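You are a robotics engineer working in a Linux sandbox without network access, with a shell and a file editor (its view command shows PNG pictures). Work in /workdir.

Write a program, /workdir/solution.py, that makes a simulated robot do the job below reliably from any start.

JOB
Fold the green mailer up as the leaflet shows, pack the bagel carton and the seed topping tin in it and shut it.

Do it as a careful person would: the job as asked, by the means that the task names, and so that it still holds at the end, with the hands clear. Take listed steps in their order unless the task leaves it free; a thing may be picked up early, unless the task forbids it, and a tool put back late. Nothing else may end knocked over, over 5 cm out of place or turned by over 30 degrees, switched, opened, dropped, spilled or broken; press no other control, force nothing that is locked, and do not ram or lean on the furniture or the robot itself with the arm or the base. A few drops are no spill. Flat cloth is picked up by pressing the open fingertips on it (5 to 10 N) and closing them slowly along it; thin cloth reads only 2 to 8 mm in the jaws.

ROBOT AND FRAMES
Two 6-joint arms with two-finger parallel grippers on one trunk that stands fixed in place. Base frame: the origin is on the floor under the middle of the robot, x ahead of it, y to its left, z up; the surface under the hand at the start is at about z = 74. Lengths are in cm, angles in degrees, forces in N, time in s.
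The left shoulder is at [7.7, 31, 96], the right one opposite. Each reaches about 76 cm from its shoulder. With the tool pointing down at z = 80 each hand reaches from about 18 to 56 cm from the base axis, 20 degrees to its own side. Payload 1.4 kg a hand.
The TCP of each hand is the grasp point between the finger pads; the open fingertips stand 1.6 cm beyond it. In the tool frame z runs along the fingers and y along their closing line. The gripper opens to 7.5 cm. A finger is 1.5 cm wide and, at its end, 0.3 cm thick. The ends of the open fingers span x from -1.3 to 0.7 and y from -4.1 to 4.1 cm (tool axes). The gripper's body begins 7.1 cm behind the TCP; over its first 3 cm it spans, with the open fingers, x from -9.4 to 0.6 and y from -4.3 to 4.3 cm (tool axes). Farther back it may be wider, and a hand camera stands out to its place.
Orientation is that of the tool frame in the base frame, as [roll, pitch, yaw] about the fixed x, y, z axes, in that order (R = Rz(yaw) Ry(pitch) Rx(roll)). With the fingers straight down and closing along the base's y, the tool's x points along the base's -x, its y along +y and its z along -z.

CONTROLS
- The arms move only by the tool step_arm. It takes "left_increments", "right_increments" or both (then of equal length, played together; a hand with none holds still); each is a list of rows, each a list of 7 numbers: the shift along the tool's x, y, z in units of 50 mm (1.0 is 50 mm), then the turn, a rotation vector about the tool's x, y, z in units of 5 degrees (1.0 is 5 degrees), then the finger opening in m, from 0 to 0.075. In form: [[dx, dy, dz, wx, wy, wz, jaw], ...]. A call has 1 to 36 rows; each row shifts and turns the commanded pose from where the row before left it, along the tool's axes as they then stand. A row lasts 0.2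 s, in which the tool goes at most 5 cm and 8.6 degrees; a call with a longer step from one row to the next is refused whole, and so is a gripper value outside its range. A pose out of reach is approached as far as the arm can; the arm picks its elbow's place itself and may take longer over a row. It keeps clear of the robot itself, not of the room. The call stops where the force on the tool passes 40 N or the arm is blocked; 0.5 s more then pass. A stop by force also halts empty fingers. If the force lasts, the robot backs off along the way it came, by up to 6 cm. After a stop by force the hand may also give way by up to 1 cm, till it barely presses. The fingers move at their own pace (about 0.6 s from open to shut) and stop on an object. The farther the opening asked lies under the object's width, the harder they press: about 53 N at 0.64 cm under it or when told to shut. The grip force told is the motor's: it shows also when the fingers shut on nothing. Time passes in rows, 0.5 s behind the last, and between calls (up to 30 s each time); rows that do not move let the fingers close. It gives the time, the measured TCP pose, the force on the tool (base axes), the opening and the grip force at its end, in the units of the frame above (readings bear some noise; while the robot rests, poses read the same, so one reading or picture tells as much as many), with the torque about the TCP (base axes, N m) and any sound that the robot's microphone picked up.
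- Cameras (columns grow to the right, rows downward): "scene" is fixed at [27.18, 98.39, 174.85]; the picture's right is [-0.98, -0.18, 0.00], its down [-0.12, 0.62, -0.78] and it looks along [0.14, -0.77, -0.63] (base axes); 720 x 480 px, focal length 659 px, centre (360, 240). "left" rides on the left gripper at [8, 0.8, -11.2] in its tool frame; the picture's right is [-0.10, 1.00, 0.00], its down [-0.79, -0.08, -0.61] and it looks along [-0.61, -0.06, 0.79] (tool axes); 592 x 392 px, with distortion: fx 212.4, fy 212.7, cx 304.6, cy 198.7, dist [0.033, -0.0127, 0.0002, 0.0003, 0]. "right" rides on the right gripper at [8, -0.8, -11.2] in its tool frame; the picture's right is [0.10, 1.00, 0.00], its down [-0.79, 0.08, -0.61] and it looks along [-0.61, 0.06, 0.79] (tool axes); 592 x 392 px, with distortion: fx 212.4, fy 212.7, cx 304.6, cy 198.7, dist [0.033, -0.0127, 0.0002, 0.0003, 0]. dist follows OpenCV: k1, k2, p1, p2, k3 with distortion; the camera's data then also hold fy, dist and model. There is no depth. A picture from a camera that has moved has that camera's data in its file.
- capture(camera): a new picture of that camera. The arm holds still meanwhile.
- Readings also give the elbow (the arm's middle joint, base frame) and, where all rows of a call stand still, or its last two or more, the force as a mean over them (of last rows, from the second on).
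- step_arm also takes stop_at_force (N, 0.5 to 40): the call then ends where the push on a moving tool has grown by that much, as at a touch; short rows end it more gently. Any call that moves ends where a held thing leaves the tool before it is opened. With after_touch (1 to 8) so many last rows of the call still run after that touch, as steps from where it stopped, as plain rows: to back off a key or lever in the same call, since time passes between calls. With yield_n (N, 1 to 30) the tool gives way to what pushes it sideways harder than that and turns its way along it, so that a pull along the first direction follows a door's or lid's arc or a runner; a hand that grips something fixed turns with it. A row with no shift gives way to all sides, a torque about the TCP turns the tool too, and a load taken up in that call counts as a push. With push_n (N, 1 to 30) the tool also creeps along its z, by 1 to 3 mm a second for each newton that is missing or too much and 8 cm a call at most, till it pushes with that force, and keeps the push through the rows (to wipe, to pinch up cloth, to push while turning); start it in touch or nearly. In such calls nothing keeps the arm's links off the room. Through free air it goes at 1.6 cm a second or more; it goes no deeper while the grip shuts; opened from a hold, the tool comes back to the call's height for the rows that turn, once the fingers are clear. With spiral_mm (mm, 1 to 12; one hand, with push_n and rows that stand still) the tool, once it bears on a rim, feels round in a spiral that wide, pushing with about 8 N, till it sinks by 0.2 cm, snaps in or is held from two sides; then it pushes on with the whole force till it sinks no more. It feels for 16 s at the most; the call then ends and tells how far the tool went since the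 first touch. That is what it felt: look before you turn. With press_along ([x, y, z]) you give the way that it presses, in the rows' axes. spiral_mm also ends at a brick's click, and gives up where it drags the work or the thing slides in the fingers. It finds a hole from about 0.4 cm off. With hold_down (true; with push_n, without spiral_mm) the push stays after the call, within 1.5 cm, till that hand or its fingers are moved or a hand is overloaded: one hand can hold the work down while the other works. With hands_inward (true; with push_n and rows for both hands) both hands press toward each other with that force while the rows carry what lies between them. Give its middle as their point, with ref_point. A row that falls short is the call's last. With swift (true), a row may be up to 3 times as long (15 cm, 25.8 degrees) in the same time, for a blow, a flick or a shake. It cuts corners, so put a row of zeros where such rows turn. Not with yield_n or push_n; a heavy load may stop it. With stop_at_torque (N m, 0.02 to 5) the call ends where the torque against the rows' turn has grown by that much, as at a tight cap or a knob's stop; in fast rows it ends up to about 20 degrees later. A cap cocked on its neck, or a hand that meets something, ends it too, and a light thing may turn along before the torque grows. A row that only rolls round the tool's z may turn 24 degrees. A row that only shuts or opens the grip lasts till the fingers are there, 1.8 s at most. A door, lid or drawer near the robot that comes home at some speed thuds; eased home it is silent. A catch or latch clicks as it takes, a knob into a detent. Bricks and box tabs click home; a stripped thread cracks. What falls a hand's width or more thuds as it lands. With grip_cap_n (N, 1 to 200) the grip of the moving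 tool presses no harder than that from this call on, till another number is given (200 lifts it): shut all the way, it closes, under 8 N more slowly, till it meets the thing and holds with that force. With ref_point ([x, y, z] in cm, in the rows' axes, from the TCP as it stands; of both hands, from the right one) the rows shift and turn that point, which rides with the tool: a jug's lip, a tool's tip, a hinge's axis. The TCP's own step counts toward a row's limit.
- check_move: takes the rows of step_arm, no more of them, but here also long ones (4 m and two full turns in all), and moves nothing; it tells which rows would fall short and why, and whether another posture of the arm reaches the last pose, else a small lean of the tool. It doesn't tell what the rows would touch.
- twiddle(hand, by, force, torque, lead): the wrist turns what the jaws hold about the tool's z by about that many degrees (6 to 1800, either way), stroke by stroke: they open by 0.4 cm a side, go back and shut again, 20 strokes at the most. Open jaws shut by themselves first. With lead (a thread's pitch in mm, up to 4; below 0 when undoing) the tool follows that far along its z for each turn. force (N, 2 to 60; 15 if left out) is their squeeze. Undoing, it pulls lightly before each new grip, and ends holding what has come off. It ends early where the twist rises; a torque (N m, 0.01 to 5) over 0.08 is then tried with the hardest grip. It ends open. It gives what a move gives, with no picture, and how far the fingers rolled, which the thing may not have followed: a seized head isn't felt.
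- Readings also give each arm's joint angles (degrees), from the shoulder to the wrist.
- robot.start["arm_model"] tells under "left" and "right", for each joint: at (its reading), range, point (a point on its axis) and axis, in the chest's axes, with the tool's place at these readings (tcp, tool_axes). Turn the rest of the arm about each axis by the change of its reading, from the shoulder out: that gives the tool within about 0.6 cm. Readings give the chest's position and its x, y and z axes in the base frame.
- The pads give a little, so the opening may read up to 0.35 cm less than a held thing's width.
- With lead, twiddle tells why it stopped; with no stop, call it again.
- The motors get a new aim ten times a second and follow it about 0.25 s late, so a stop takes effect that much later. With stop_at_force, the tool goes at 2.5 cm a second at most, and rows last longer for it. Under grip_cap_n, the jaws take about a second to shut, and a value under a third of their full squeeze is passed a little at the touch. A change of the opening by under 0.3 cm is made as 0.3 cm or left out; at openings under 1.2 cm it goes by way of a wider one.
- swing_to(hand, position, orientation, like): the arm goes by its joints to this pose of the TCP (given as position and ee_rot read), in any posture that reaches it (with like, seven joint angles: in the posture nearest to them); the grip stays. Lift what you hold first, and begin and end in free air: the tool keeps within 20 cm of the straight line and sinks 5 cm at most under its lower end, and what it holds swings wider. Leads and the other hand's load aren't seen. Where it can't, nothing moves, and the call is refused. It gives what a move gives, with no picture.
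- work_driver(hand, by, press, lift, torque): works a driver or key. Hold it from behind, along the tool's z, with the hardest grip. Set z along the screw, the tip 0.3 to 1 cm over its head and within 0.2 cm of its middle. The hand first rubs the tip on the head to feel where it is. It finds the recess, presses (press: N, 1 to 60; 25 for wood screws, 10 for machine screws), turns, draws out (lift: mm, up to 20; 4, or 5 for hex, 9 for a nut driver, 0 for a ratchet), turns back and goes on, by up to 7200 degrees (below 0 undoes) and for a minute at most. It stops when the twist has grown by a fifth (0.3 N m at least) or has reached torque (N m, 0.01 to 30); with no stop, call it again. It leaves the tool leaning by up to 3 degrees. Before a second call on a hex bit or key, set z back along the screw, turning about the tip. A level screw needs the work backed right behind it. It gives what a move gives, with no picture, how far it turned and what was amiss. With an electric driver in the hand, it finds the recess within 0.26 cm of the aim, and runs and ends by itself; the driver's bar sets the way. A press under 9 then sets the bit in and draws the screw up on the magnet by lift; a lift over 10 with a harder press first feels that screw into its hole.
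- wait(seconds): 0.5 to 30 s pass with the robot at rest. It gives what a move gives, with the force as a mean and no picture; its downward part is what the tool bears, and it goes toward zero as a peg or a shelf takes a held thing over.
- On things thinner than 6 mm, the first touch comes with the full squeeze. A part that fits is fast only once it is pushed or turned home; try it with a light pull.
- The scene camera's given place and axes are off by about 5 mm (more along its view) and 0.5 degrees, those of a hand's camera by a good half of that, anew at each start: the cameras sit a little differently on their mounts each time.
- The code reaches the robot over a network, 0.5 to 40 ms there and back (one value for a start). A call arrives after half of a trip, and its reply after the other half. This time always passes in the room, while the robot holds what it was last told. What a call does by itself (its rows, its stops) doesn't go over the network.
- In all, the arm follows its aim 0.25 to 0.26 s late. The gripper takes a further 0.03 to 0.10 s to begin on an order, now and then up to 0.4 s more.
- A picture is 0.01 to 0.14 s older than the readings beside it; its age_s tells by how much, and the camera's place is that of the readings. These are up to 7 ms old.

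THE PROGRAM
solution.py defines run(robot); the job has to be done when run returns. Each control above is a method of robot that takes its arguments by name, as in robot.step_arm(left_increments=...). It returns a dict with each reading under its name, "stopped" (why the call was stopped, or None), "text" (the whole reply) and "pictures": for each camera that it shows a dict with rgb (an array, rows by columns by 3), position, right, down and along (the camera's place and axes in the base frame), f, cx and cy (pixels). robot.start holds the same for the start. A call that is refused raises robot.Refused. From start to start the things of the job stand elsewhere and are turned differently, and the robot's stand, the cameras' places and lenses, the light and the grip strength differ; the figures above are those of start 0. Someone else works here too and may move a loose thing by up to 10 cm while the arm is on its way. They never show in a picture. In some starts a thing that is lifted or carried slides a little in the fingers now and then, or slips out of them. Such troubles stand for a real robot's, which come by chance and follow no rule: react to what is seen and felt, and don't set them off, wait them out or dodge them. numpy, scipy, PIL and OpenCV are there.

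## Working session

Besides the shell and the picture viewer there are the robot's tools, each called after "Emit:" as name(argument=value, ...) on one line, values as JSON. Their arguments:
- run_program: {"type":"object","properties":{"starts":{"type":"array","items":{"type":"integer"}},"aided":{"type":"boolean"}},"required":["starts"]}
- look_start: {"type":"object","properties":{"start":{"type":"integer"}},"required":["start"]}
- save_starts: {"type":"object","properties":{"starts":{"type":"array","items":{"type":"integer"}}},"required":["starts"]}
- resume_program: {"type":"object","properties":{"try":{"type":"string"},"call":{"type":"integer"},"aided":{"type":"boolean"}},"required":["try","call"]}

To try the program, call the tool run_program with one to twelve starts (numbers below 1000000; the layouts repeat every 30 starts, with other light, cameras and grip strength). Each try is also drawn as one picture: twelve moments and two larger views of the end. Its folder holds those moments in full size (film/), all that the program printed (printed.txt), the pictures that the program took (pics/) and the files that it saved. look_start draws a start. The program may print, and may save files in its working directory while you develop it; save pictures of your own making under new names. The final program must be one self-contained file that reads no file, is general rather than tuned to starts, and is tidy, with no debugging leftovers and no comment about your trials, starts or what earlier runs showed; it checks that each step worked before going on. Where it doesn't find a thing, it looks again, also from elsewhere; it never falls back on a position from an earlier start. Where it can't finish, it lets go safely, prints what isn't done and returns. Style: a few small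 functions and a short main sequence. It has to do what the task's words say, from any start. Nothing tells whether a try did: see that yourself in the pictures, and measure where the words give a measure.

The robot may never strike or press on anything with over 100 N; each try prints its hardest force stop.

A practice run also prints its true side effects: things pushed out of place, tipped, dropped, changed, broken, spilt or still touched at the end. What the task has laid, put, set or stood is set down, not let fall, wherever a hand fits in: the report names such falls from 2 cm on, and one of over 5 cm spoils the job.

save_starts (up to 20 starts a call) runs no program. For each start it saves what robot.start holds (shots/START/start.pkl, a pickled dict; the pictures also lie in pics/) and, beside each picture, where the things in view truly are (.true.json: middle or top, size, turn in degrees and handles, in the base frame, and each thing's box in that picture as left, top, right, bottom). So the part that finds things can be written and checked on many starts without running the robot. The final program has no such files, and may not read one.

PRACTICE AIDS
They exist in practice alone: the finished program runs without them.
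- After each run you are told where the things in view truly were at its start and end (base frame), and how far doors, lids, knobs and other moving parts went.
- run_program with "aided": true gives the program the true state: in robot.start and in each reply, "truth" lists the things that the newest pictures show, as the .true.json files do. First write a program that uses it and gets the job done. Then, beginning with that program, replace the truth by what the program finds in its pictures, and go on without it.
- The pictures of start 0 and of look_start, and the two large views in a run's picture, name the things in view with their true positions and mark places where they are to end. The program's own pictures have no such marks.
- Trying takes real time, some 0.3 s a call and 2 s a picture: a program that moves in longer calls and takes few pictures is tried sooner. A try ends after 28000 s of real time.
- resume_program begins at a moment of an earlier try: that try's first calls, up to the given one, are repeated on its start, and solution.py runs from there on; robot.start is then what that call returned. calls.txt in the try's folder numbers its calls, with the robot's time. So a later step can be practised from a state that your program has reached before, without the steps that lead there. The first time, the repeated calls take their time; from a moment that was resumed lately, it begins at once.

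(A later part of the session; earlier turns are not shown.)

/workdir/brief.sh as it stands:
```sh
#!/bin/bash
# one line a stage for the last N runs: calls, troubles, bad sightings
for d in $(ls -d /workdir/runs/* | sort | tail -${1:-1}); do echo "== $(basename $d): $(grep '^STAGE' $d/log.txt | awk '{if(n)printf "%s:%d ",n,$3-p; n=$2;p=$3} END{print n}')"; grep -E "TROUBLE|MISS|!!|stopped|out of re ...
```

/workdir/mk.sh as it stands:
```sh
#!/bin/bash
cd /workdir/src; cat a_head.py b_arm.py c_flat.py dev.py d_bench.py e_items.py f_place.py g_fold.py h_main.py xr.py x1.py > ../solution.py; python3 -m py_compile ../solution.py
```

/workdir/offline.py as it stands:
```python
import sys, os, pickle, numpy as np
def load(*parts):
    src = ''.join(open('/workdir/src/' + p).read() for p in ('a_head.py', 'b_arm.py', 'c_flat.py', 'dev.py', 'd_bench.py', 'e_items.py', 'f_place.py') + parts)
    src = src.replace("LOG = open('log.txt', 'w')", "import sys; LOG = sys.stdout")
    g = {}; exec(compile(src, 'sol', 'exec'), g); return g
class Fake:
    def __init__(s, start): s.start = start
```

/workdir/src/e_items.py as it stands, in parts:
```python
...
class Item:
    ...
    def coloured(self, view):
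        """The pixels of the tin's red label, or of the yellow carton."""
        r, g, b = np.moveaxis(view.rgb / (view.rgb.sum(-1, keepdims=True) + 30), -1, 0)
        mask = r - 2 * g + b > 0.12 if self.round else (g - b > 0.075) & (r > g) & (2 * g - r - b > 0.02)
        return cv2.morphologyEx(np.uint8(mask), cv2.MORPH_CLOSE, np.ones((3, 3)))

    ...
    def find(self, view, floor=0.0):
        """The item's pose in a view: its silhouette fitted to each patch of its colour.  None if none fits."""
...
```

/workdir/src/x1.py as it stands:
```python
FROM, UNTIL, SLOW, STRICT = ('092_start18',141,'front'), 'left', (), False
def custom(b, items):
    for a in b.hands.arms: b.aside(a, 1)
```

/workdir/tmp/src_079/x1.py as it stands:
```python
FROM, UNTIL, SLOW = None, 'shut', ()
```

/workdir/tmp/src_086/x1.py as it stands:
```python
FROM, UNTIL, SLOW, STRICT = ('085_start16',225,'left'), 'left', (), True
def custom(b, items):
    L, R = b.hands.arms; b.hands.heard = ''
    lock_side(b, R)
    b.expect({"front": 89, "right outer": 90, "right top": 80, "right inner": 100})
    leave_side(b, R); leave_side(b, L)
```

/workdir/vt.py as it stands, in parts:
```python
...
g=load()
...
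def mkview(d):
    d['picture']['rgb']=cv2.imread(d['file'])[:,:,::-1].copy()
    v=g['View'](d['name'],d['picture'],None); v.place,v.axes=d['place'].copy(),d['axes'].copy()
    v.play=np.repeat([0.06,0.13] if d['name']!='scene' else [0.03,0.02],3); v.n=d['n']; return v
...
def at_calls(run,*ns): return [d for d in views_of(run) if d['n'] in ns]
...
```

Emit:
resume_program(try="092_start18", call=141, aided=true)

```text
start 18: the program ran to its end; ended at 402 s after 188 calls; force stops 0; side effects: none; picture: runs/093_start18/film.png
truly, at the start (base frame, cm): green mailer middle [41.3, -10.3, 74.1], turned -115.0 degrees; bagel carton middle [32.3, 18.2, 75.1], turned -128.0 degrees; green mailer inside top [41.7, -10.5, 74.3], turned -115.0 degrees; seed topping tin middle [44.2, -33.4, 74.8], turned -66.0 degrees; green mailer right wall top middle [34.6, -24.8, 74.1], turned to 0.0 degrees (shut 90.0, open 0.0); green mailer right outer wall middle [36.1, -21.6, 74.1], turned to -0.0 degrees (shut 90.0, open 0.0); green mailer right inner wall middle [33.1, -27.9, 74.1], turned to 0.0 degrees (shut 90.0, open 0.0); green mailer right front ear middle [28.6, -17.1, 74.1], turned to -0.0 degrees (shut 90.0, open 0.0); green mailer left front ear middle [38.3, 3.8, 74.1], turned to -0.0 degrees (shut 90.0, open 0.0); green mailer right back ear middle [44.3, -24.4, 74.1], turned to 0.0 degrees (shut 90.0, open 0.0); green mailer front wall middle [33.4, -6.6, 74.1], turned to 0.0 degrees (shut 90.0, open 0.0); green mailer left outer wall middle [46.6, 1.0, 74.1], turned to -0.0 degrees (shut 90.0, open 0.0); green mailer left wall top middle [48.1, 4.2, 74.1], turned to 0.0 degrees (shut 90.0, open 0.0); green mailer left inner wall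 middle [49.5, 7.3, 74.1], turned to 0.0 degrees (shut 90.0, open 0.0); green mailer back wall middle [49.3, -14.0, 74.1], turned to -0.0 degrees (shut 90.0, open 0.0); green mailer right lid wing middle [52.7, -27.2, 74.1], turned to 0.0 degrees (shut 90.0, open 0.0)
truly, at the end (base frame, cm): green mailer middle [40.1, -0.1, 74.1], turned -91.0 degrees; bagel carton middle [34.8, 38.0, 75.1], turned 0.0 degrees; green mailer inside top [40.5, -0.1, 74.3], turned -91.0 degrees; seed topping tin middle [44.2, -33.4, 74.8], turned -66.0 degrees; green mailer left lid wing middle [45.8, 10.3, 86.0], turned to 0.0 degrees (shut 90.0, open 0.0); green mailer right lid wing middle [45.6, -10.7, 86.0], turned to 0.1 degrees (shut 90.0, open 0.0); green mailer left wall top middle [40.1, 8.9, 80.5], turned to 79.9 degrees (shut 90.0, open 0.0); green mailer right wall top middle [40.0, -9.2, 80.5], turned to 79.8 degrees (shut 90.0, open 0.0); green mailer left outer wall middle [40.1, 9.2, 77.3], turned to 89.6 degrees (shut 90.0, open 0.0); green mailer right outer wall middle [40.0, -9.5, 77.3], turned to 89.6 degrees (shut 90.0, open 0.0); green mailer left inner wall middle [40.1, 8.5, 77.5], turned to 99.4 degrees (shut 90.0, open 0.0); green mailer right inner wall middle [40.0, -8.8, 77.5], turned to 99.4 degrees (shut 90.0, open 0.0); green mailer left back ear middle [43.3, 8.8, 77.2], turned to 89.5 degrees (shut 90.0, open 0.0); green mailer lid middle [45.7, -0.2, 85.9], turned to 0.1 degrees (shut 90.0, open 0.0); green mailer tuck flap middle [45.8, -0.2, 94.2], turned to -0.1 degrees (shut 90.0, open 0.0); green mailer front wall middle [34.3, -0.1, 77.3], turned to 89.0 degrees (shut 90.0, open 0.0)
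truly, parts that move: green mailer right wall top turns from 90 (shut) to 0 (open) degrees: 0 at the start, 0 to 91.5 on the way, 79.8 at the end; green mailer right outer wall turns from 90 (shut) to 0 (open) degrees: -0 at the start, -0 to 90.4 on the way, 89.6 at the end; green mailer right inner wall turns from 90 (shut) to 0 (open) degrees: 0 at the start, 0 to 111.2 on the way, 99.4 at the end; green mailer right front ear turns from 90 (shut) to 0 (open) degrees: -0 at the start, -45.2 to 172 on the way, 89.5 at the end; green mailer left front ear turns from 90 (shut) to 0 (open) degrees: -0 at the start, -45.2 to 172 on the way, 89.5 at the end; green mailer right back ear turns from 90 (shut) to 0 (open) degrees: 0 at the start, 0 to 172 on the way, 89.5 at the end; green mailer front wall turns from 90 (shut) to 0 (open) degrees: 0 at the start, 0 to 151.9 on the way, 89 at the end; green mailer left outer wall turns from 90 (shut) to 0 (open) degrees: -0 at the start, -0 to 90.4 on the way, 89.6 at the end
The mailer is folded, packed and shut.
```

```bash
cd /workdir && ./brief.sh 1; grep -v more runs/093_start18/log.txt | cut -c1-150 | head -22;  grep -v more runs/093_start18/log.txt | sed -n '/^STAGE left/,$p' | cut -c1-150 | head -9
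```

```text
== 093_start18: front:27 rfe:31 lfe:18 right:49 left:57 end
The mailer is folded, packed and shut.

142  L(-16.2 11.1 14.5) e(-0.6 -0.5 -0.1) F(-0 -0 -0) j7.0/0   
143  L(-15.7 11.5 13.5) e(-0.8 -0.4 -0.5) F(2 1 2) j7.0/0   
144 anchor left [-0.09  0.07 -0.24] [ 0.25  0.85 -0.44]
145  R(13.1 -13.9 14.3) e(-0.4 -0.3 -0.4) F(1 -0 -2) j7.2/0   
146  R(13.4 -13.4 14.0) e(-0.1 0.0 -0.0) F(-1 2 1) j7.2/0   
147 anchor right [0.07 0.08 0.43] [ 0.63 -0.07 -0.02]
STAGE front 147
  SEE (38.9 2.7 -48.1) err (-0.10 -0.08 -0.09) 539 front=26/26 
151  L(-2.0 6.5 10.2) e(-0.0 0.1 0.2) F(-7 -2 -1) j7.0/0 rbe=90  
152  L(-2.6 5.9 -0.2) e(-0.6 -0.5 -0.5) F(4 3 15) j7.0/0 M(38.9 2.8 -48)  
153  R(6.9 -9.1 3.8) e(-0.1 -0.4 -0.2) F(-0 -10 -0) j0.0/38 fw=54  
154  R(6.8 -6.7 4.9) e(-0.2 0.5 0.4) F(-2 -8 -1) j0.0/38 fw=76  
155  R(6.9 -6.9 4.8) e(-0.1 0.3 0.3) F(-2 0 2) j0.0/38 fw=75  
156  R(6.9 -6.4 4.5) e(-0.1 -0.7 -0.4) F(-3 -11 -0) j0.0/38 fw=80  
157  R(7.0 -6.1 4.5) e(-0.0 -0.4 -0.3) F(-2 -8 2) j0.0/38 fw=84  
158  R(6.9 -4.5 4.5) e(-0.1 -0.1 -0.2) F(-2 -9 2) j0.0/38 fw=105  
159  R(7.0 -3.3 4.1) e(-0.0 -0.1 -0.1) F(-3 -9 4) j0.0/38 fw=121  
160  R(7.0 -2.5 3.4) e(-0.0 -0.3 0.0) F(-3 -12 5) j0.0/38 fw=135  
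161  R(7.0 -2.2 3.1) e(-0.0 -0.7 0.7) F(-3 -13 11) j0.0/38 M(39.0 2.8 -47) fw=140 lfe=-10 rfe=-10  
162  R(7.0 -2.1 3.0) e(-0.0 -0.6 0.6) F(-4 -14 10) j0.0/38 fw=143 lfe=-17 rfe=-17  
163  R(7.0 -2.0 2.9) e(-0.0 -0.5 0.5) F(2 -7 13) j0.0/38 fw=144 lfe=-20 rfe=-20  
STAGE left 272
  SEE (40.1 -0.4 -87.2) err (-0.12 -0.07 -0.24) 563 lo=1/0 
276  R(8.9 -0.4 2.7) e(-0.1 -0.4 0.1) F(-2 -0 2) j3.0/0 bw=90 fw=88  
277  R(8.8 -0.3 2.8) e(-0.2 -0.2 0.2) F(2 -3 2) j0.9/54 M(40.2 -0.4 -87) riw=100 rwt=81  
278  R(8.8 -0.2 2.8) e(-0.2 -0.2 0.2) F(1 -3 2) j0.9/54   
279  R(8.8 0.3 2.8) e(-0.2 0.3 0.2) F(-1 4 -1) j0.9/54 M(39.8 0.0 -91 tilt1) rwt=80  
  SEE (39.6 -0.1 -90.6) err (-0.15 -0.09 0.42) 359  
282  L(-24.9 -0.2 1.1) e(-0.1 -0.2 0.1) F(-2 1 3) j0.0/41 M(39.7 0.0 -91 tilt1)  
283  R(9.1 -0.2 2.8) e(-0.2 -0.2 0.1) F(-2 1 -0) j0.9/54 M(39.7 -0.1 -90 tilt6) lbe=89  
```

```bash
cd /workdir && sed -i "s/s.heard+='click'\*(cap<9)\*2/s.clicks+=(11<cap<40)*2/" dry.py && echo "FROM, UNTIL, SLOW, STRICT = None, 'shut', (), False" > src/x1.py && ./mk.sh && cp -r src tmp/src_094
```

```text
(no output)
```

Emit:
run_program(starts=[21,22,23,24,25,26], aided=true)

```text
start 21: the program ran to its end; ended at 524 s after 417 calls; force stops 0; side effects: none; picture: runs/094_start21/film.png
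truly, at the start (base frame, cm): green mailer middle [36.9, 1.4, 74.1], turned -62.0 degrees; bagel carton middle [38.1, 30.0, 75.1], turned -174.0 degrees; green mailer inside top [37.2, 1.6, 74.3], turned -62.0 degrees; seed topping tin middle [36.8, -31.8, 74.8], turned 65.0 degrees; green mailer right front ear middle [34.6, -12.8, 74.1], turned to -0.0 degrees (shut 90.0, open 0.0); green mailer front wall middle [29.1, -2.7, 74.1], turned to 0.0 degrees (shut 90.0, open 0.0); green mailer right outer wall middle [42.7, -9.7, 74.1], turned to -0.0 degrees (shut 90.0, open 0.0); green mailer right wall top middle [44.3, -12.8, 74.1], turned to 0.0 degrees (shut 90.0, open 0.0); green mailer left outer wall middle [31.0, 12.4, 74.1], turned to -0.0 degrees (shut 90.0, open 0.0); green mailer left wall top middle [29.4, 15.5, 74.1], turned to 0.0 degrees (shut 90.0, open 0.0); green mailer right inner wall middle [45.9, -15.8, 74.1], turned to 0.0 degrees (shut 90.0, open 0.0); green mailer left inner wall middle [27.8, 18.5, 74.1], turned to 0.0 degrees (shut 90.0, open 0.0); green mailer left front ear middle [23.8, 7.5, 74.1], turned to -0.0 degrees (shut 90.0, open 0.0); green mailer left back ear middle [39.2, 15.6, 74.1], turned to 0.0 degrees (shut 90.0, open 0.0); green mailer right back ear middle [49.9, -4.8, 74.1], turned to 0.0 degrees (shut 90.0, open 0.0); green mailer back wall middle [44.7, 5.5, 74.1], turned to -0.0 degrees (shut 90.0, open 0.0)
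truly, at the end (base frame, cm): green mailer right wall top middle [39.1, -9.5, 80.5], turned to 79.1 degrees (shut 90.0, open 0.0); green mailer left wall top middle [40.2, 8.5, 80.5], turned to 80.1 degrees (shut 90.0, open 0.0); green mailer right outer wall middle [39.1, -9.9, 77.3], turned to 89.7 degrees (shut 90.0, open 0.0); green mailer left outer wall middle [40.2, 8.8, 77.3], turned to 89.6 degrees (shut 90.0, open 0.0); green mailer right inner wall middle [39.1, -9.2, 77.5], turned to 100.2 degrees (shut 90.0, open 0.0); green mailer left inner wall middle [40.2, 8.1, 77.5], turned to 99.2 degrees (shut 90.0, open 0.0); green mailer lid middle [39.7, -0.5, 80.2], turned to 91.4 degrees (shut 90.0, open 0.0); green mailer front wall middle [34.0, -0.2, 77.3], turned to 89.3 degrees (shut 90.0, open 0.0); green mailer tuck flap middle [34.3, -0.2, 77.2], turned to 88.2 degrees (shut 90.0, open 0.0); green mailer back wall middle [45.2, -0.9, 77.3], turned to 91.0 degrees (shut 90.0, open 0.0); leaflet middle [79.0, -1.8, 87.3], turned -95.0 degrees
truly, parts that move: green mailer right front ear turns from 90 (shut) to 0 (open) degrees: -0 at the start, -35.9 to 172 on the way, 89.5 at the end; green mailer front wall turns from 90 (shut) to 0 (open) degrees: 0 at the start, 0 to 149.3 on the way, 89.3 at the end; green mailer right outer wall turns from 90 (shut) to 0 (open) degrees: -0 at the start, -0 to 90.4 on the way, 89.7 at the end; green mailer right wall top turns from 90 (shut) to 0 (open) degrees: 0 at the start, 0 to 88.1 on the way, 79.1 at the end; green mailer left outer wall turns from 90 (shut) to 0 (open) degrees: -0 at the start, -0 to 90.4 on the way, 89.6 at the end; green mailer left wall top turns from 90 (shut) to 0 (open) degrees: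 0 at the start, 0 to 95.8 on the way, 80.1 at the end; green mailer right inner wall turns from 90 (shut) to 0 (open) degrees: 0 at the start, 0 to 111 on the way, 100.2 at the end; green mailer left inner wall turns from 90 (shut) to 0 (open) degrees: 0 at the start, 0 to 106.6 on the way, 99.2 at the end
The mailer is folded, packed and shut.

start 22: the program ran to its end; ended at 549 s after 423 calls; force stops 0; side effects: none; picture: runs/094_start22/film.png
truly, at the start (base frame, cm): green mailer middle [34.2, -14.4, 74.1], turned -106.0 degrees; bagel carton middle [27.9, 19.5, 75.1], turned 107.0 degrees; green mailer inside top [34.6, -14.5, 74.3], turned -106.0 degrees; seed topping tin middle [36.1, -43.4, 74.8], turned -12.0 degrees; green mailer left front ear middle [29.2, -1.0, 74.1], turned to -0.0 degrees (shut 90.0, open 0.0); green mailer front wall middle [25.8, -12.0, 74.1], turned to 0.0 degrees (shut 90.0, open 0.0); green mailer left outer wall middle [37.8, -2.4, 74.1], turned to -0.0 degrees (shut 90.0, open 0.0); green mailer left wall top middle [38.7, 0.9, 74.1], turned to 0.0 degrees (shut 90.0, open 0.0); green mailer left inner wall middle [39.7, 4.2, 74.1], turned to 0.0 degrees (shut 90.0, open 0.0); green mailer left back ear middle [45.8, -5.8, 74.1], turned to 0.0 degrees (shut 90.0, open 0.0); green mailer right wall top middle [29.7, -29.8, 74.1], turned to 0.0 degrees (shut 90.0, open 0.0); green mailer right outer wall middle [30.7, -26.4, 74.1], turned to -0.0 degrees (shut 90.0, open 0.0); green mailer right inner wall middle [28.8, -33.1, 74.1], turned to 0.0 degrees (shut 90.0, open 0.0); green mailer right back ear middle [39.3, -27.9, 74.1], turned to 0.0 degrees (shut 90.0, open 0.0); green mailer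 back wall middle [42.7, -16.9, 74.1], turned to -0.0 degrees (shut 90.0, open 0.0); green mailer right front ear middle [22.7, -23.0, 74.1], turned to -0.0 degrees (shut 90.0, open 0.0)
truly, at the end (base frame, cm): green mailer right wall top middle [39.9, -10.0, 80.5], turned to 79.5 degrees (shut 90.0, open 0.0); green mailer left wall top middle [40.0, 8.1, 80.5], turned to 80.1 degrees (shut 90.0, open 0.0); green mailer right outer wall middle [39.9, -10.3, 77.3], turned to 89.7 degrees (shut 90.0, open 0.0); green mailer left outer wall middle [40.0, 8.4, 77.3], turned to 89.6 degrees (shut 90.0, open 0.0); green mailer right inner wall middle [39.9, -9.6, 77.5], turned to 99.8 degrees (shut 90.0, open 0.0); green mailer left inner wall middle [40.0, 7.7, 77.5], turned to 99.1 degrees (shut 90.0, open 0.0); green mailer lid middle [40.0, -0.9, 80.2], turned to 91.5 degrees (shut 90.0, open 0.0); green mailer tuck flap middle [34.6, -0.9, 77.2], turned to 88.1 degrees (shut 90.0, open 0.0); green mailer front wall middle [34.3, -0.9, 77.3], turned to 89.4 degrees (shut 90.0, open 0.0); leaflet middle [77.2, -0.7, 87.3], turned -92.0 degrees
truly, parts that move: green mailer left front ear turns from 90 (shut) to 0 (open) degrees: -0 at the start, -44 to 172 on the way, 89.5 at the end; green mailer front wall turns from 90 (shut) to 0 (open) degrees: 0 at the start, 0 to 151.5 on the way, 89.4 at the end; green mailer left outer wall turns from 90 (shut) to 0 (open) degrees: -0 at the start, -0 to 90.4 on the way, 89.6 at the end; green mailer left wall top turns from 90 (shut) to 0 (open) degrees: 0 at the start, 0 to 92.5 on the way, 80.1 at the end; green mailer left inner wall turns from 90 (shut) to 0 (open) degrees: 0 at the start, 0 to 105 on the way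, 99.1 at the end; green mailer left back ear turns from 90 (shut) to 0 (open) degrees: 0 at the start, 0 to 172 on the way, 89.5 at the end; green mailer right wall top turns from 90 (shut) to 0 (open) degrees: 0 at the start, 0 to 90.3 on the way, 79.5 at the end; green mailer right outer wall turns from 90 (shut) to 0 (open) degrees: -0 at the start, -0.1 to 90.4 on the way, 89.7 at the end
The mailer is folded, packed and shut.

start 23: the program ran to its end; ended at 591 s after 473 calls; force stops 0; side effects: none; picture: runs/094_start23/film.png
truly, at the start (base frame, cm): green mailer middle [42.6, -0.1, 74.1], turned 167.0 degrees; bagel carton middle [49.5, 29.8, 75.1], turned 142.0 degrees; green mailer inside top [42.5, -0.5, 74.3], turned 167.0 degrees; seed topping tin middle [42.7, -36.3, 74.8], turned -90.0 degrees; green mailer right lid wing middle [28.3, -14.7, 74.1], turned to 0.0 degrees (shut 90.0, open 0.0); green mailer right back ear middle [29.4, -5.9, 74.1], turned to 0.0 degrees (shut 90.0, open 0.0); green mailer lid middle [38.6, -17.1, 74.1], turned to -0.0 degrees (shut 90.0, open 0.0); green mailer back wall middle [40.6, -8.7, 74.1], turned to -0.0 degrees (shut 90.0, open 0.0); green mailer tuck flap middle [36.7, -25.1, 74.1], turned to -0.0 degrees (shut 90.0, open 0.0); green mailer right outer wall middle [30.4, 2.8, 74.1], turned to -0.0 degrees (shut 90.0, open 0.0); green mailer right wall top middle [27.0, 3.6, 74.1], turned to 0.0 degrees (shut 90.0, open 0.0); green mailer right inner wall middle [23.7, 4.3, 74.1], turned to 0.0 degrees (shut 90.0, open 0.0); green mailer left lid wing middle [48.8, -19.5, 74.1], turned to 0.0 degrees (shut 90.0, open 0.0); green mailer left back ear middle [51.8, -11.1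, 74.1], turned to 0.0 degrees (shut 90.0, open 0.0); green mailer right front ear middle [33.3, 11.0, 74.1], turned to -0.0 degrees (shut 90.0, open 0.0); green mailer front wall middle [44.6, 8.5, 74.1], turned to 0.0 degrees (shut 90.0, open 0.0)
truly, at the end (base frame, cm): green mailer left wall top middle [40.4, 8.0, 80.5], turned to 80.2 degrees (shut 90.0, open 0.0); green mailer right wall top middle [39.7, -10.0, 80.5], turned to 78.9 degrees (shut 90.0, open 0.0); green mailer left outer wall middle [40.4, 8.4, 77.3], turned to 89.6 degrees (shut 90.0, open 0.0); green mailer right outer wall middle [39.7, -10.3, 77.3], turned to 89.7 degrees (shut 90.0, open 0.0); green mailer left inner wall middle [40.4, 7.7, 77.5], turned to 99.1 degrees (shut 90.0, open 0.0); green mailer right inner wall middle [39.7, -9.6, 77.5], turned to 100.3 degrees (shut 90.0, open 0.0); green mailer lid middle [40.1, -1.0, 80.2], turned to 91.4 degrees (shut 90.0, open 0.0); green mailer front wall middle [34.3, -0.8, 77.3], turned to 89.3 degrees (shut 90.0, open 0.0); green mailer tuck flap middle [34.6, -0.8, 77.2], turned to 88.2 degrees (shut 90.0, open 0.0); leaflet middle [77.5, -0.3, 87.3], turned -92.0 degrees
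truly, parts that move: green mailer right lid wing turns from 90 (shut) to 0 (open) degrees: 0 at the start, 0 to 172 on the way, 103 at the end; green mailer right back ear turns from 90 (shut) to 0 (open) degrees: 0 at the start, 0 to 172 on the way, 89.5 at the end; green mailer lid turns from 90 (shut) to 0 (open) degrees: -0 at the start, -24.2 to 91.4 on the way, 91.4 at the end; green mailer back wall turns from 90 (shut) to 0 (open) degrees: -0 at the start, -0 to 91 on the way, 91 at the end; green mailer tuck flap turns from 90 (shut) to 0 (open) degrees: -0 at the start, -0 to 115.2 on the way, 88.2 at the end; green mailer right outer wall turns from 90 (shut) to 0 (open) degrees: -0 at the start, -0 to 90.4 on the way, 89.7 at the end; green mailer right wall top turns from 90 (shut) to 0 (open) degrees: 0 at the start, 0 to 90 on the way, 78.9 at the end; green mailer right inner wall turns from 90 (shut) to 0 (open) degrees: 0 at the start, 0 to 111 on the way, 100.3 at the end
Trouble: the bagel carton is not to be seen
The mailer is folded, packed and shut.

start 24: the program ran to its end; ended at 538 s after 415 calls; force stops 0; side effects: none; picture: runs/094_start24/film.png
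truly, at the start (base frame, cm): green mailer middle [45.4, -0.6, 74.1], turned -10.0 degrees; bagel carton middle [45.8, 37.3, 75.1], turned 92.0 degrees; green mailer inside top [45.4, -0.2, 74.3], turned -10.0 degrees; seed topping tin middle [55.1, -31.3, 74.8], turned -107.0 degrees; green mailer left front ear middle [32.6, -7.3, 74.1], turned to -0.0 degrees (shut 90.0, open 0.0); green mailer front wall middle [43.9, -9.3, 74.1], turned to 0.0 degrees (shut 90.0, open 0.0); green mailer left outer wall middle [33.0, 1.5, 74.1], turned to -0.0 degrees (shut 90.0, open 0.0); green mailer left wall top middle [29.6, 2.0, 74.1], turned to -0.0 degrees (shut 90.0, open 0.0); green mailer left inner wall middle [26.2, 2.6, 74.1], turned to -0.0 degrees (shut 90.0, open 0.0); green mailer left back ear middle [35.5, 9.8, 74.1], turned to 0.0 degrees (shut 90.0, open 0.0); green mailer right front ear middle [55.3, -11.1, 74.1], turned to -0.0 degrees (shut 90.0, open 0.0); green mailer back wall middle [46.8, 8.1, 74.1], turned to -0.0 degrees (shut 90.0, open 0.0); green mailer right outer wall middle [57.7, -2.7, 74.1], turned to -0.0 degrees (shut 90.0, open 0.0); green mailer left lid wing middle [37.9, 18.4, 74.1], turned to 0.0 degrees (shut 90.0, open 0.0); green mailer right wall top middle [61.1, -3.3, 74.1], turned to 0.0 degrees (shut 90.0, open 0.0); green mailer right back ear middle [58.1, 6.0, 74.1], turned to 0.0 degrees (shut 90.0, open 0.0)
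truly, at the end (base frame, cm): green mailer right wall top middle [39.6, -9.8, 80.5], turned to 79.1 degrees (shut 90.0, open 0.0); green mailer left wall top middle [39.6, 8.2, 80.5], turned to 80.3 degrees (shut 90.0, open 0.0); green mailer right outer wall middle [39.6, -10.2, 77.3], turned to 89.7 degrees (shut 90.0, open 0.0); green mailer left outer wall middle [39.6, 8.5, 77.3], turned to 89.6 degrees (shut 90.0, open 0.0); green mailer right inner wall middle [39.6, -9.4, 77.5], turned to 100.2 degrees (shut 90.0, open 0.0); green mailer left inner wall middle [39.6, 7.8, 77.5], turned to 98.9 degrees (shut 90.0, open 0.0); green mailer lid middle [39.6, -0.8, 80.2], turned to 91.4 degrees (shut 90.0, open 0.0); green mailer tuck flap middle [34.2, -0.8, 77.2], turned to 88.1 degrees (shut 90.0, open 0.0); green mailer front wall middle [33.9, -0.8, 77.3], turned to 89.3 degrees (shut 90.0, open 0.0)
truly, parts that move: green mailer left front ear turns from 90 (shut) to 0 (open) degrees: -0 at the start, -32.9 to 172 on the way, 89.5 at the end; green mailer front wall turns from 90 (shut) to 0 (open) degrees: 0 at the start, -0.1 to 148.5 on the way, 89.3 at the end; green mailer left outer wall turns from 90 (shut) to 0 (open) degrees: -0 at the start, -0 to 90.4 on the way, 89.6 at the end; green mailer left wall top turns from 90 (shut) to 0 (open) degrees: -0 at the start, -0 to 91.3 on the way, 80.3 at the end; green mailer left inner wall turns from 90 (shut) to 0 (open) degrees: -0 at the start, -0 to 109.7 on the way, 98.9 at the end; green mailer left back ear turns from 90 (shut) to 0 (open) degrees: 0 at the start, 0 to 172 on the way, 89.5 at the end; green mailer right front ear turns from 90 (shut) to 0 (open) degrees: -0 at the start, -32.9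 to 172 on the way, 89.5 at the end; green mailer back wall turns from 90 (shut) to 0 (open) degrees: -0 at the start, -0.1 to 91 on the way, 91 at the end
The mailer is folded, packed and shut.

start 25: the program ran to its end; ended at 567 s after 438 calls; force stops 0; side effects: none; picture: runs/094_start25/film.png
truly, at the start (base frame, cm): green mailer middle [44.5, -23.5, 74.1], turned -14.0 degrees; bagel carton middle [33.4, 28.3, 75.1], turned -153.0 degrees; green mailer inside top [44.6, -23.1, 74.3], turned -14.0 degrees; seed topping tin middle [35.7, -54.3, 74.8], turned -74.0 degrees; green mailer left front ear middle [31.2, -29.1, 74.1], turned to -0.0 degrees (shut 90.0, open 0.0); green mailer front wall middle [42.3, -32.0, 74.1], turned to 0.0 degrees (shut 90.0, open 0.0); green mailer left outer wall middle [32.3, -20.4, 74.1], turned to -0.0 degrees (shut 90.0, open 0.0); green mailer left wall top middle [29.0, -19.6, 74.1], turned to 0.0 degrees (shut 90.0, open 0.0); green mailer right front ear middle [53.5, -34.7, 74.1], turned to -0.0 degrees (shut 90.0, open 0.0); green mailer left inner wall middle [25.6, -18.7, 74.1], turned to 0.0 degrees (shut 90.0, open 0.0); green mailer right outer wall middle [56.6, -26.5, 74.1], turned to -0.0 degrees (shut 90.0, open 0.0); green mailer left back ear middle [35.4, -12.3, 74.1], turned to 0.0 degrees (shut 90.0, open 0.0); green mailer back wall middle [46.6, -14.9, 74.1], turned to -0.0 degrees (shut 90.0, open 0.0); green mailer right wall top middle [60.0, -27.4, 74.1], turned to 0.0 degrees (shut 90.0, open 0.0); green mailer right inner wall middle [63.3, -28.2, 74.1], turned to 0.0 degrees (shut 90.0, open 0.0); green mailer right back ear middle [57.7, -17.9, 74.1],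 turned to 0.0 degrees (shut 90.0, open 0.0)
truly, at the end (base frame, cm): green mailer left wall top middle [39.3, 8.3, 80.5], turned to 79.8 degrees (shut 90.0, open 0.0); green mailer right wall top middle [39.6, -9.8, 80.5], turned to 79.6 degrees (shut 90.0, open 0.0); green mailer left outer wall middle [39.3, 8.6, 77.3], turned to 89.6 degrees (shut 90.0, open 0.0); green mailer right outer wall middle [39.6, -10.1, 77.3], turned to 89.7 degrees (shut 90.0, open 0.0); green mailer left inner wall middle [39.3, 7.9, 77.5], turned to 99.5 degrees (shut 90.0, open 0.0); green mailer right inner wall middle [39.6, -9.4, 77.5], turned to 99.6 degrees (shut 90.0, open 0.0); green mailer lid middle [39.5, -0.8, 80.2], turned to 91.3 degrees (shut 90.0, open 0.0); green mailer tuck flap middle [34.1, -0.8, 77.2], turned to 88.3 degrees (shut 90.0, open 0.0); green mailer front wall middle [33.8, -0.9, 77.3], turned to 89.3 degrees (shut 90.0, open 0.0); green mailer back wall middle [45.1, -0.7, 77.3], turned to 91.1 degrees (shut 90.0, open 0.0); leaflet middle [74.8, -0.6, 87.3], turned -94.0 degrees
truly, parts that move: green mailer left front ear turns from 90 (shut) to 0 (open) degrees: -0 at the start, -46.8 to 172 on the way, 89.5 at the end; green mailer front wall turns from 90 (shut) to 0 (open) degrees: 0 at the start, 0 to 152.2 on the way, 89.3 at the end; green mailer left outer wall turns from 90 (shut) to 0 (open) degrees: -0 at the start, -0 to 90.4 on the way, 89.6 at the end; green mailer left wall top turns from 90 (shut) to 0 (open) degrees: 0 at the start, 0 to 93.8 on the way, 79.8 at the end; green mailer right front ear turns from 90 (shut) to 0 (open) degrees: -0 at the start, -46.8 to 172 on the way, 89.5 at the end; green mailer left inner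 wall turns from 90 (shut) to 0 (open) degrees: 0 at the start, 0 to 110.5 on the way, 99.5 at the end; green mailer right outer wall turns from 90 (shut) to 0 (open) degrees: -0 at the start, -0 to 90.4 on the way, 89.7 at the end; green mailer left back ear turns from 90 (shut) to 0 (open) degrees: 0 at the start, 0 to 172 on the way, 90 at the end
The mailer is folded, packed and shut.

start 26: the program ran to its end; ended at 545 s after 425 calls; force stops 0; side effects: none; picture: runs/094_start26/film.png
truly, at the start (base frame, cm): green mailer middle [39.1, -8.3, 74.1], turned -165.0 degrees; bagel carton middle [50.8, 31.2, 75.1], turned -133.0 degrees; green mailer inside top [39.2, -8.7, 74.3], turned -165.0 degrees; seed topping tin middle [56.4, -40.9, 74.8], turned 24.0 degrees; green mailer front wall middle [36.8, 0.2, 74.1], turned to 0.0 degrees (shut 90.0, open 0.0); green mailer right front ear middle [25.7, -2.9, 74.1], turned to -0.0 degrees (shut 90.0, open 0.0); green mailer left front ear middle [47.9, 3.1, 74.1], turned to -0.0 degrees (shut 90.0, open 0.0); green mailer right outer wall middle [27.0, -11.5, 74.1], turned to -0.0 degrees (shut 90.0, open 0.0); green mailer right wall top middle [23.6, -12.4, 74.1], turned to -0.0 degrees (shut 90.0, open 0.0); green mailer left outer wall middle [51.2, -5.0, 74.1], turned to -0.0 degrees (shut 90.0, open 0.0); green mailer right inner wall middle [20.3, -13.3, 74.1], turned to -0.0 degrees (shut 90.0, open 0.0); green mailer left wall top middle [54.5, -4.1, 74.1], turned to 0.0 degrees (shut 90.0, open 0.0); green mailer right lid wing middle [33.5, -27.9, 74.1], turned to 0.0 degrees (shut 90.0, open 0.0); green mailer back wall middle [41.4, -16.8, 74.1], turned to -0.0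 degrees (shut 90.0, open 0.0); green mailer left inner wall middle [57.8, -3.2, 74.1], turned to 0.0 degrees (shut 90.0, open 0.0); green mailer right back ear middle [30.2, -19.6, 74.1], turned to 0.0 degrees (shut 90.0, open 0.0)
truly, at the end (base frame, cm): green mailer right wall top middle [39.6, -9.9, 80.5], turned to 79.4 degrees (shut 90.0, open 0.0); green mailer left wall top middle [40.3, 8.1, 80.5], turned to 79.9 degrees (shut 90.0, open 0.0); green mailer right outer wall middle [39.6, -10.3, 77.3], turned to 89.7 degrees (shut 90.0, open 0.0); green mailer right inner wall middle [39.6, -9.6, 77.5], turned to 99.8 degrees (shut 90.0, open 0.0); green mailer left outer wall middle [40.3, 8.4, 77.3], turned to 89.6 degrees (shut 90.0, open 0.0); green mailer left inner wall middle [40.3, 7.7, 77.5], turned to 99.3 degrees (shut 90.0, open 0.0); green mailer lid middle [40.0, -0.9, 80.2], turned to 91.3 degrees (shut 90.0, open 0.0); green mailer front wall middle [34.3, -0.7, 77.3], turned to 89.3 degrees (shut 90.0, open 0.0); green mailer tuck flap middle [34.6, -0.7, 77.2], turned to 88.2 degrees (shut 90.0, open 0.0); leaflet middle [80.9, -10.7, 87.3], turned -90.0 degrees
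truly, parts that move: green mailer front wall turns from 90 (shut) to 0 (open) degrees: 0 at the start, -0.2 to 154.7 on the way, 89.3 at the end; green mailer right front ear turns from 90 (shut) to 0 (open) degrees: -0 at the start, -55.5 to 172 on the way, 89.5 at the end; green mailer left front ear turns from 90 (shut) to 0 (open) degrees: -0 at the start, -55.5 to 172 on the way, 89.5 at the end; green mailer right outer wall turns from 90 (shut) to 0 (open) degrees: -0 at the start, -0 to 90.4 on the way, 89.7 at the end; green mailer right wall top turns from 90 (shut) to 0 (open) degrees: -0 at the start, -0 to 91.9 on the way, 79.4 at the end; green mailer left outer wall turns from 90 (shut) to 0 (open) degrees: -0 at the start, -0 to 90.4 on the way, 89.6 at the end; green mailer right inner wall turns from 90 (shut) to 0 (open) degrees: -0 at the start, -0 to 111.3 on the way, 99.8 at the end; green mailer left wall top turns from 90 (shut) to 0 (open) degrees: 0 at the start, 0 to 91.1 on the way, 79.9 at the end
The mailer is folded, packed and shut.
```

```bash
cd /workdir && ./brief.sh 6 200 8
```

```text
== 094_start21: lay:61 lbe:25 rbe:25 front:39 rfe:31 lfe:18 right:50 left:42 carton:28 tin:28 wings:30 shut:40 end
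The mailer is folded, packed and shut.
== 094_start22: lay:72 lbe:25 rbe:25 front:40 rfe:31 lfe:18 right:49 left:42 carton:23 tin:28 wings:30 shut:40 end
The mailer is folded, packed and shut.
== 094_start23: lay:117 lbe:25 rbe:25 front:40 rfe:31 lfe:18 right:52 left:43 carton:25 tin:25 wings:30 shut:42 end
TROUBLE the bagel carton is not to be seen 31
MISS left 2.7 at [ 25.46 56.34 105.94] q [-53.42 17.64 61.32 85.5 90.86 1.57]
455 R(1.9 -3.1 7.9) e(-0.1 0.1 -0.2) F(0 -1 1) j4.3/0 M(40.3 -0.9 -92) fw=89 l=80 tf=97 stopped in row 4 (right hand): the held thing left the tool; the commanded pose is now the measured one 
Trouble: the bagel carton is not to be seen
The mailer is folded, packed and shut.
== 094_start24: lay:56 lbe:25 rbe:25 front:45 rfe:31 lfe:18 right:49 left:43 carton:25 tin:26 wings:30 shut:42 end
396 R(1.8 -2.9 7.4) e(-0.2 0.0 0.4) F(-1 -0 0) j4.3/1 M(39.7 -0.7 -90) fw=89 l=77 tf=105 stopped in row 2 (right hand): the held thing left the tool; the commanded pose is now the measured one 
The mailer is folded, packed and shut.
== 094_start25: lay:73 lbe:25 rbe:25 front:39 rfe:31 lfe:18 right:66 left:41 carton:24 tin:26 wings:30 shut:40 end
238 R(9.3 -0.1 2.7) e(-0.1 -0.1 -0.3) F(-0 1 -0) j1.5/0 M(39.5 -0.1 -88 tilt1) lbe=87 riw=107 rwt=70 stopped in row 9 (right hand): the held thing left the tool; the commanded pose is now the measured
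The mailer is folded, packed and shut.
== 094_start26: lay:70 lbe:25 rbe:25 front:40 rfe:31 lfe:18 right:49 left:42 carton:28 tin:27 wings:30 shut:40 end
276 L(-9.5 -0.4 2.7) e(-0.1 -0.4 -0.3) F(1 -1 0) j1.6/0 M(39.6 -0.3 -91) liw=102 low=90 lwt=77 stopped in row 9 (left hand): the held thing left the tool; the commanded pose is now the measured one 
The mailer is folded, packed and shut.
```

```bash
cd /workdir && grep -E "ITEM|TROUBLE|^STAGE (lay|carton|tin)|in tray" runs/094_start23/log.txt | cut -c1-120 | head -40; cat > tmp/t1.py <<'EOF'
import sys; sys.path.insert(0,'/workdir')
from vt import *
it=g['Item']("bagel carton", (11.8, 5.6, 2.2), "left")
ims=[]
for d in at_calls('094_start23',16,18,21,24):
    v=mkview(d); m=it.coloured(v); im=v.picture['rgb'][:,:,::-1].copy(); im[(cv2.dilate(m,np.ones((3,3)))-m)>0]=(0,0,255)
    print(d['n'],d['name'],it.find(v)); ims.append(cv2.resize(im,(600,400)))
cv2.imwrite('/workdir/tmp/o.png',np.vstack([np.hstack(ims[:2]),np.hstack(ims[2:])]))
EOF
python3 tmp/t1.py
```

```text
STAGE lay 0
  ITEM bagel None (49.5 29.8 75.1 142.0)
  ITEM bagel None (49.5 29.8 75.1 142.0)
  ITEM bagel None (49.5 29.8 75.1 142.0)
  ITEM bagel None (49.5 29.8 75.1 142.0)
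  ITEM bagel None (49.5 29.8 75.1 142.0)
  ITEM bagel None (49.5 29.8 75.1 142.0)
  ITEM bagel None (49.5 29.8 75.1 142.0)
  ITEM bagel None (49.5 29.8 75.1 142.0)
  ITEM bagel None (49.5 29.8 75.1 142.0)
  ITEM bagel None (49.5 29.8 75.1 142.0)
  ITEM bagel None (49.5 29.8 75.1 142.0)
TROUBLE the bagel carton is not to be seen 31
  ITEM bagel None (49.5 29.8 75.1 142.0)
  ITEM bagel None (49.5 29.8 75.1 142.0)
  ITEM bagel None (49.5 29.8 75.1 142.0)
  ITEM bagel None (49.5 29.8 75.1 142.0)
  ITEM bagel None (49.5 29.8 75.1 142.0)
  ITEM bagel None (49.5 29.8 75.1 142.0)
  ITEM bagel None (49.5 29.8 75.1 142.0)
  ITEM bagel (49.8 29.5 145.0) (49.5 29.8 75.1 142.0)
  ITEM bagel (49.6 29.7 143.7) (49.5 29.8 75.1 142.0)
  ITEM seed  None (42.7 -36.3 74.8 -90.0)
  ITEM seed  (43.0 -36.4 18.7) (42.7 -36.3 74.8 -90.0)
STAGE carton 351
in tray None [ 39.24  -0.28 -89.98]
  ITEM bagel (47.8 36.9 -2.5) (48.0 36.8 75.1 179.0)
in tray [ 42.13  -0.01 101.9 ] [ 39.23  -0.31 -90.  ]
STAGE tin 376
in tray None [ 39.23  -0.31 -90.  ]
  ITEM seed  (42.7 -36.5 13.2) (42.7 -36.3 74.8 -90.0)
in tray [39.95 -0.37 44.4 ] [ 39.17  -0.21 -89.89]
16 scene None
18 left None
21 left None
24 left None
```

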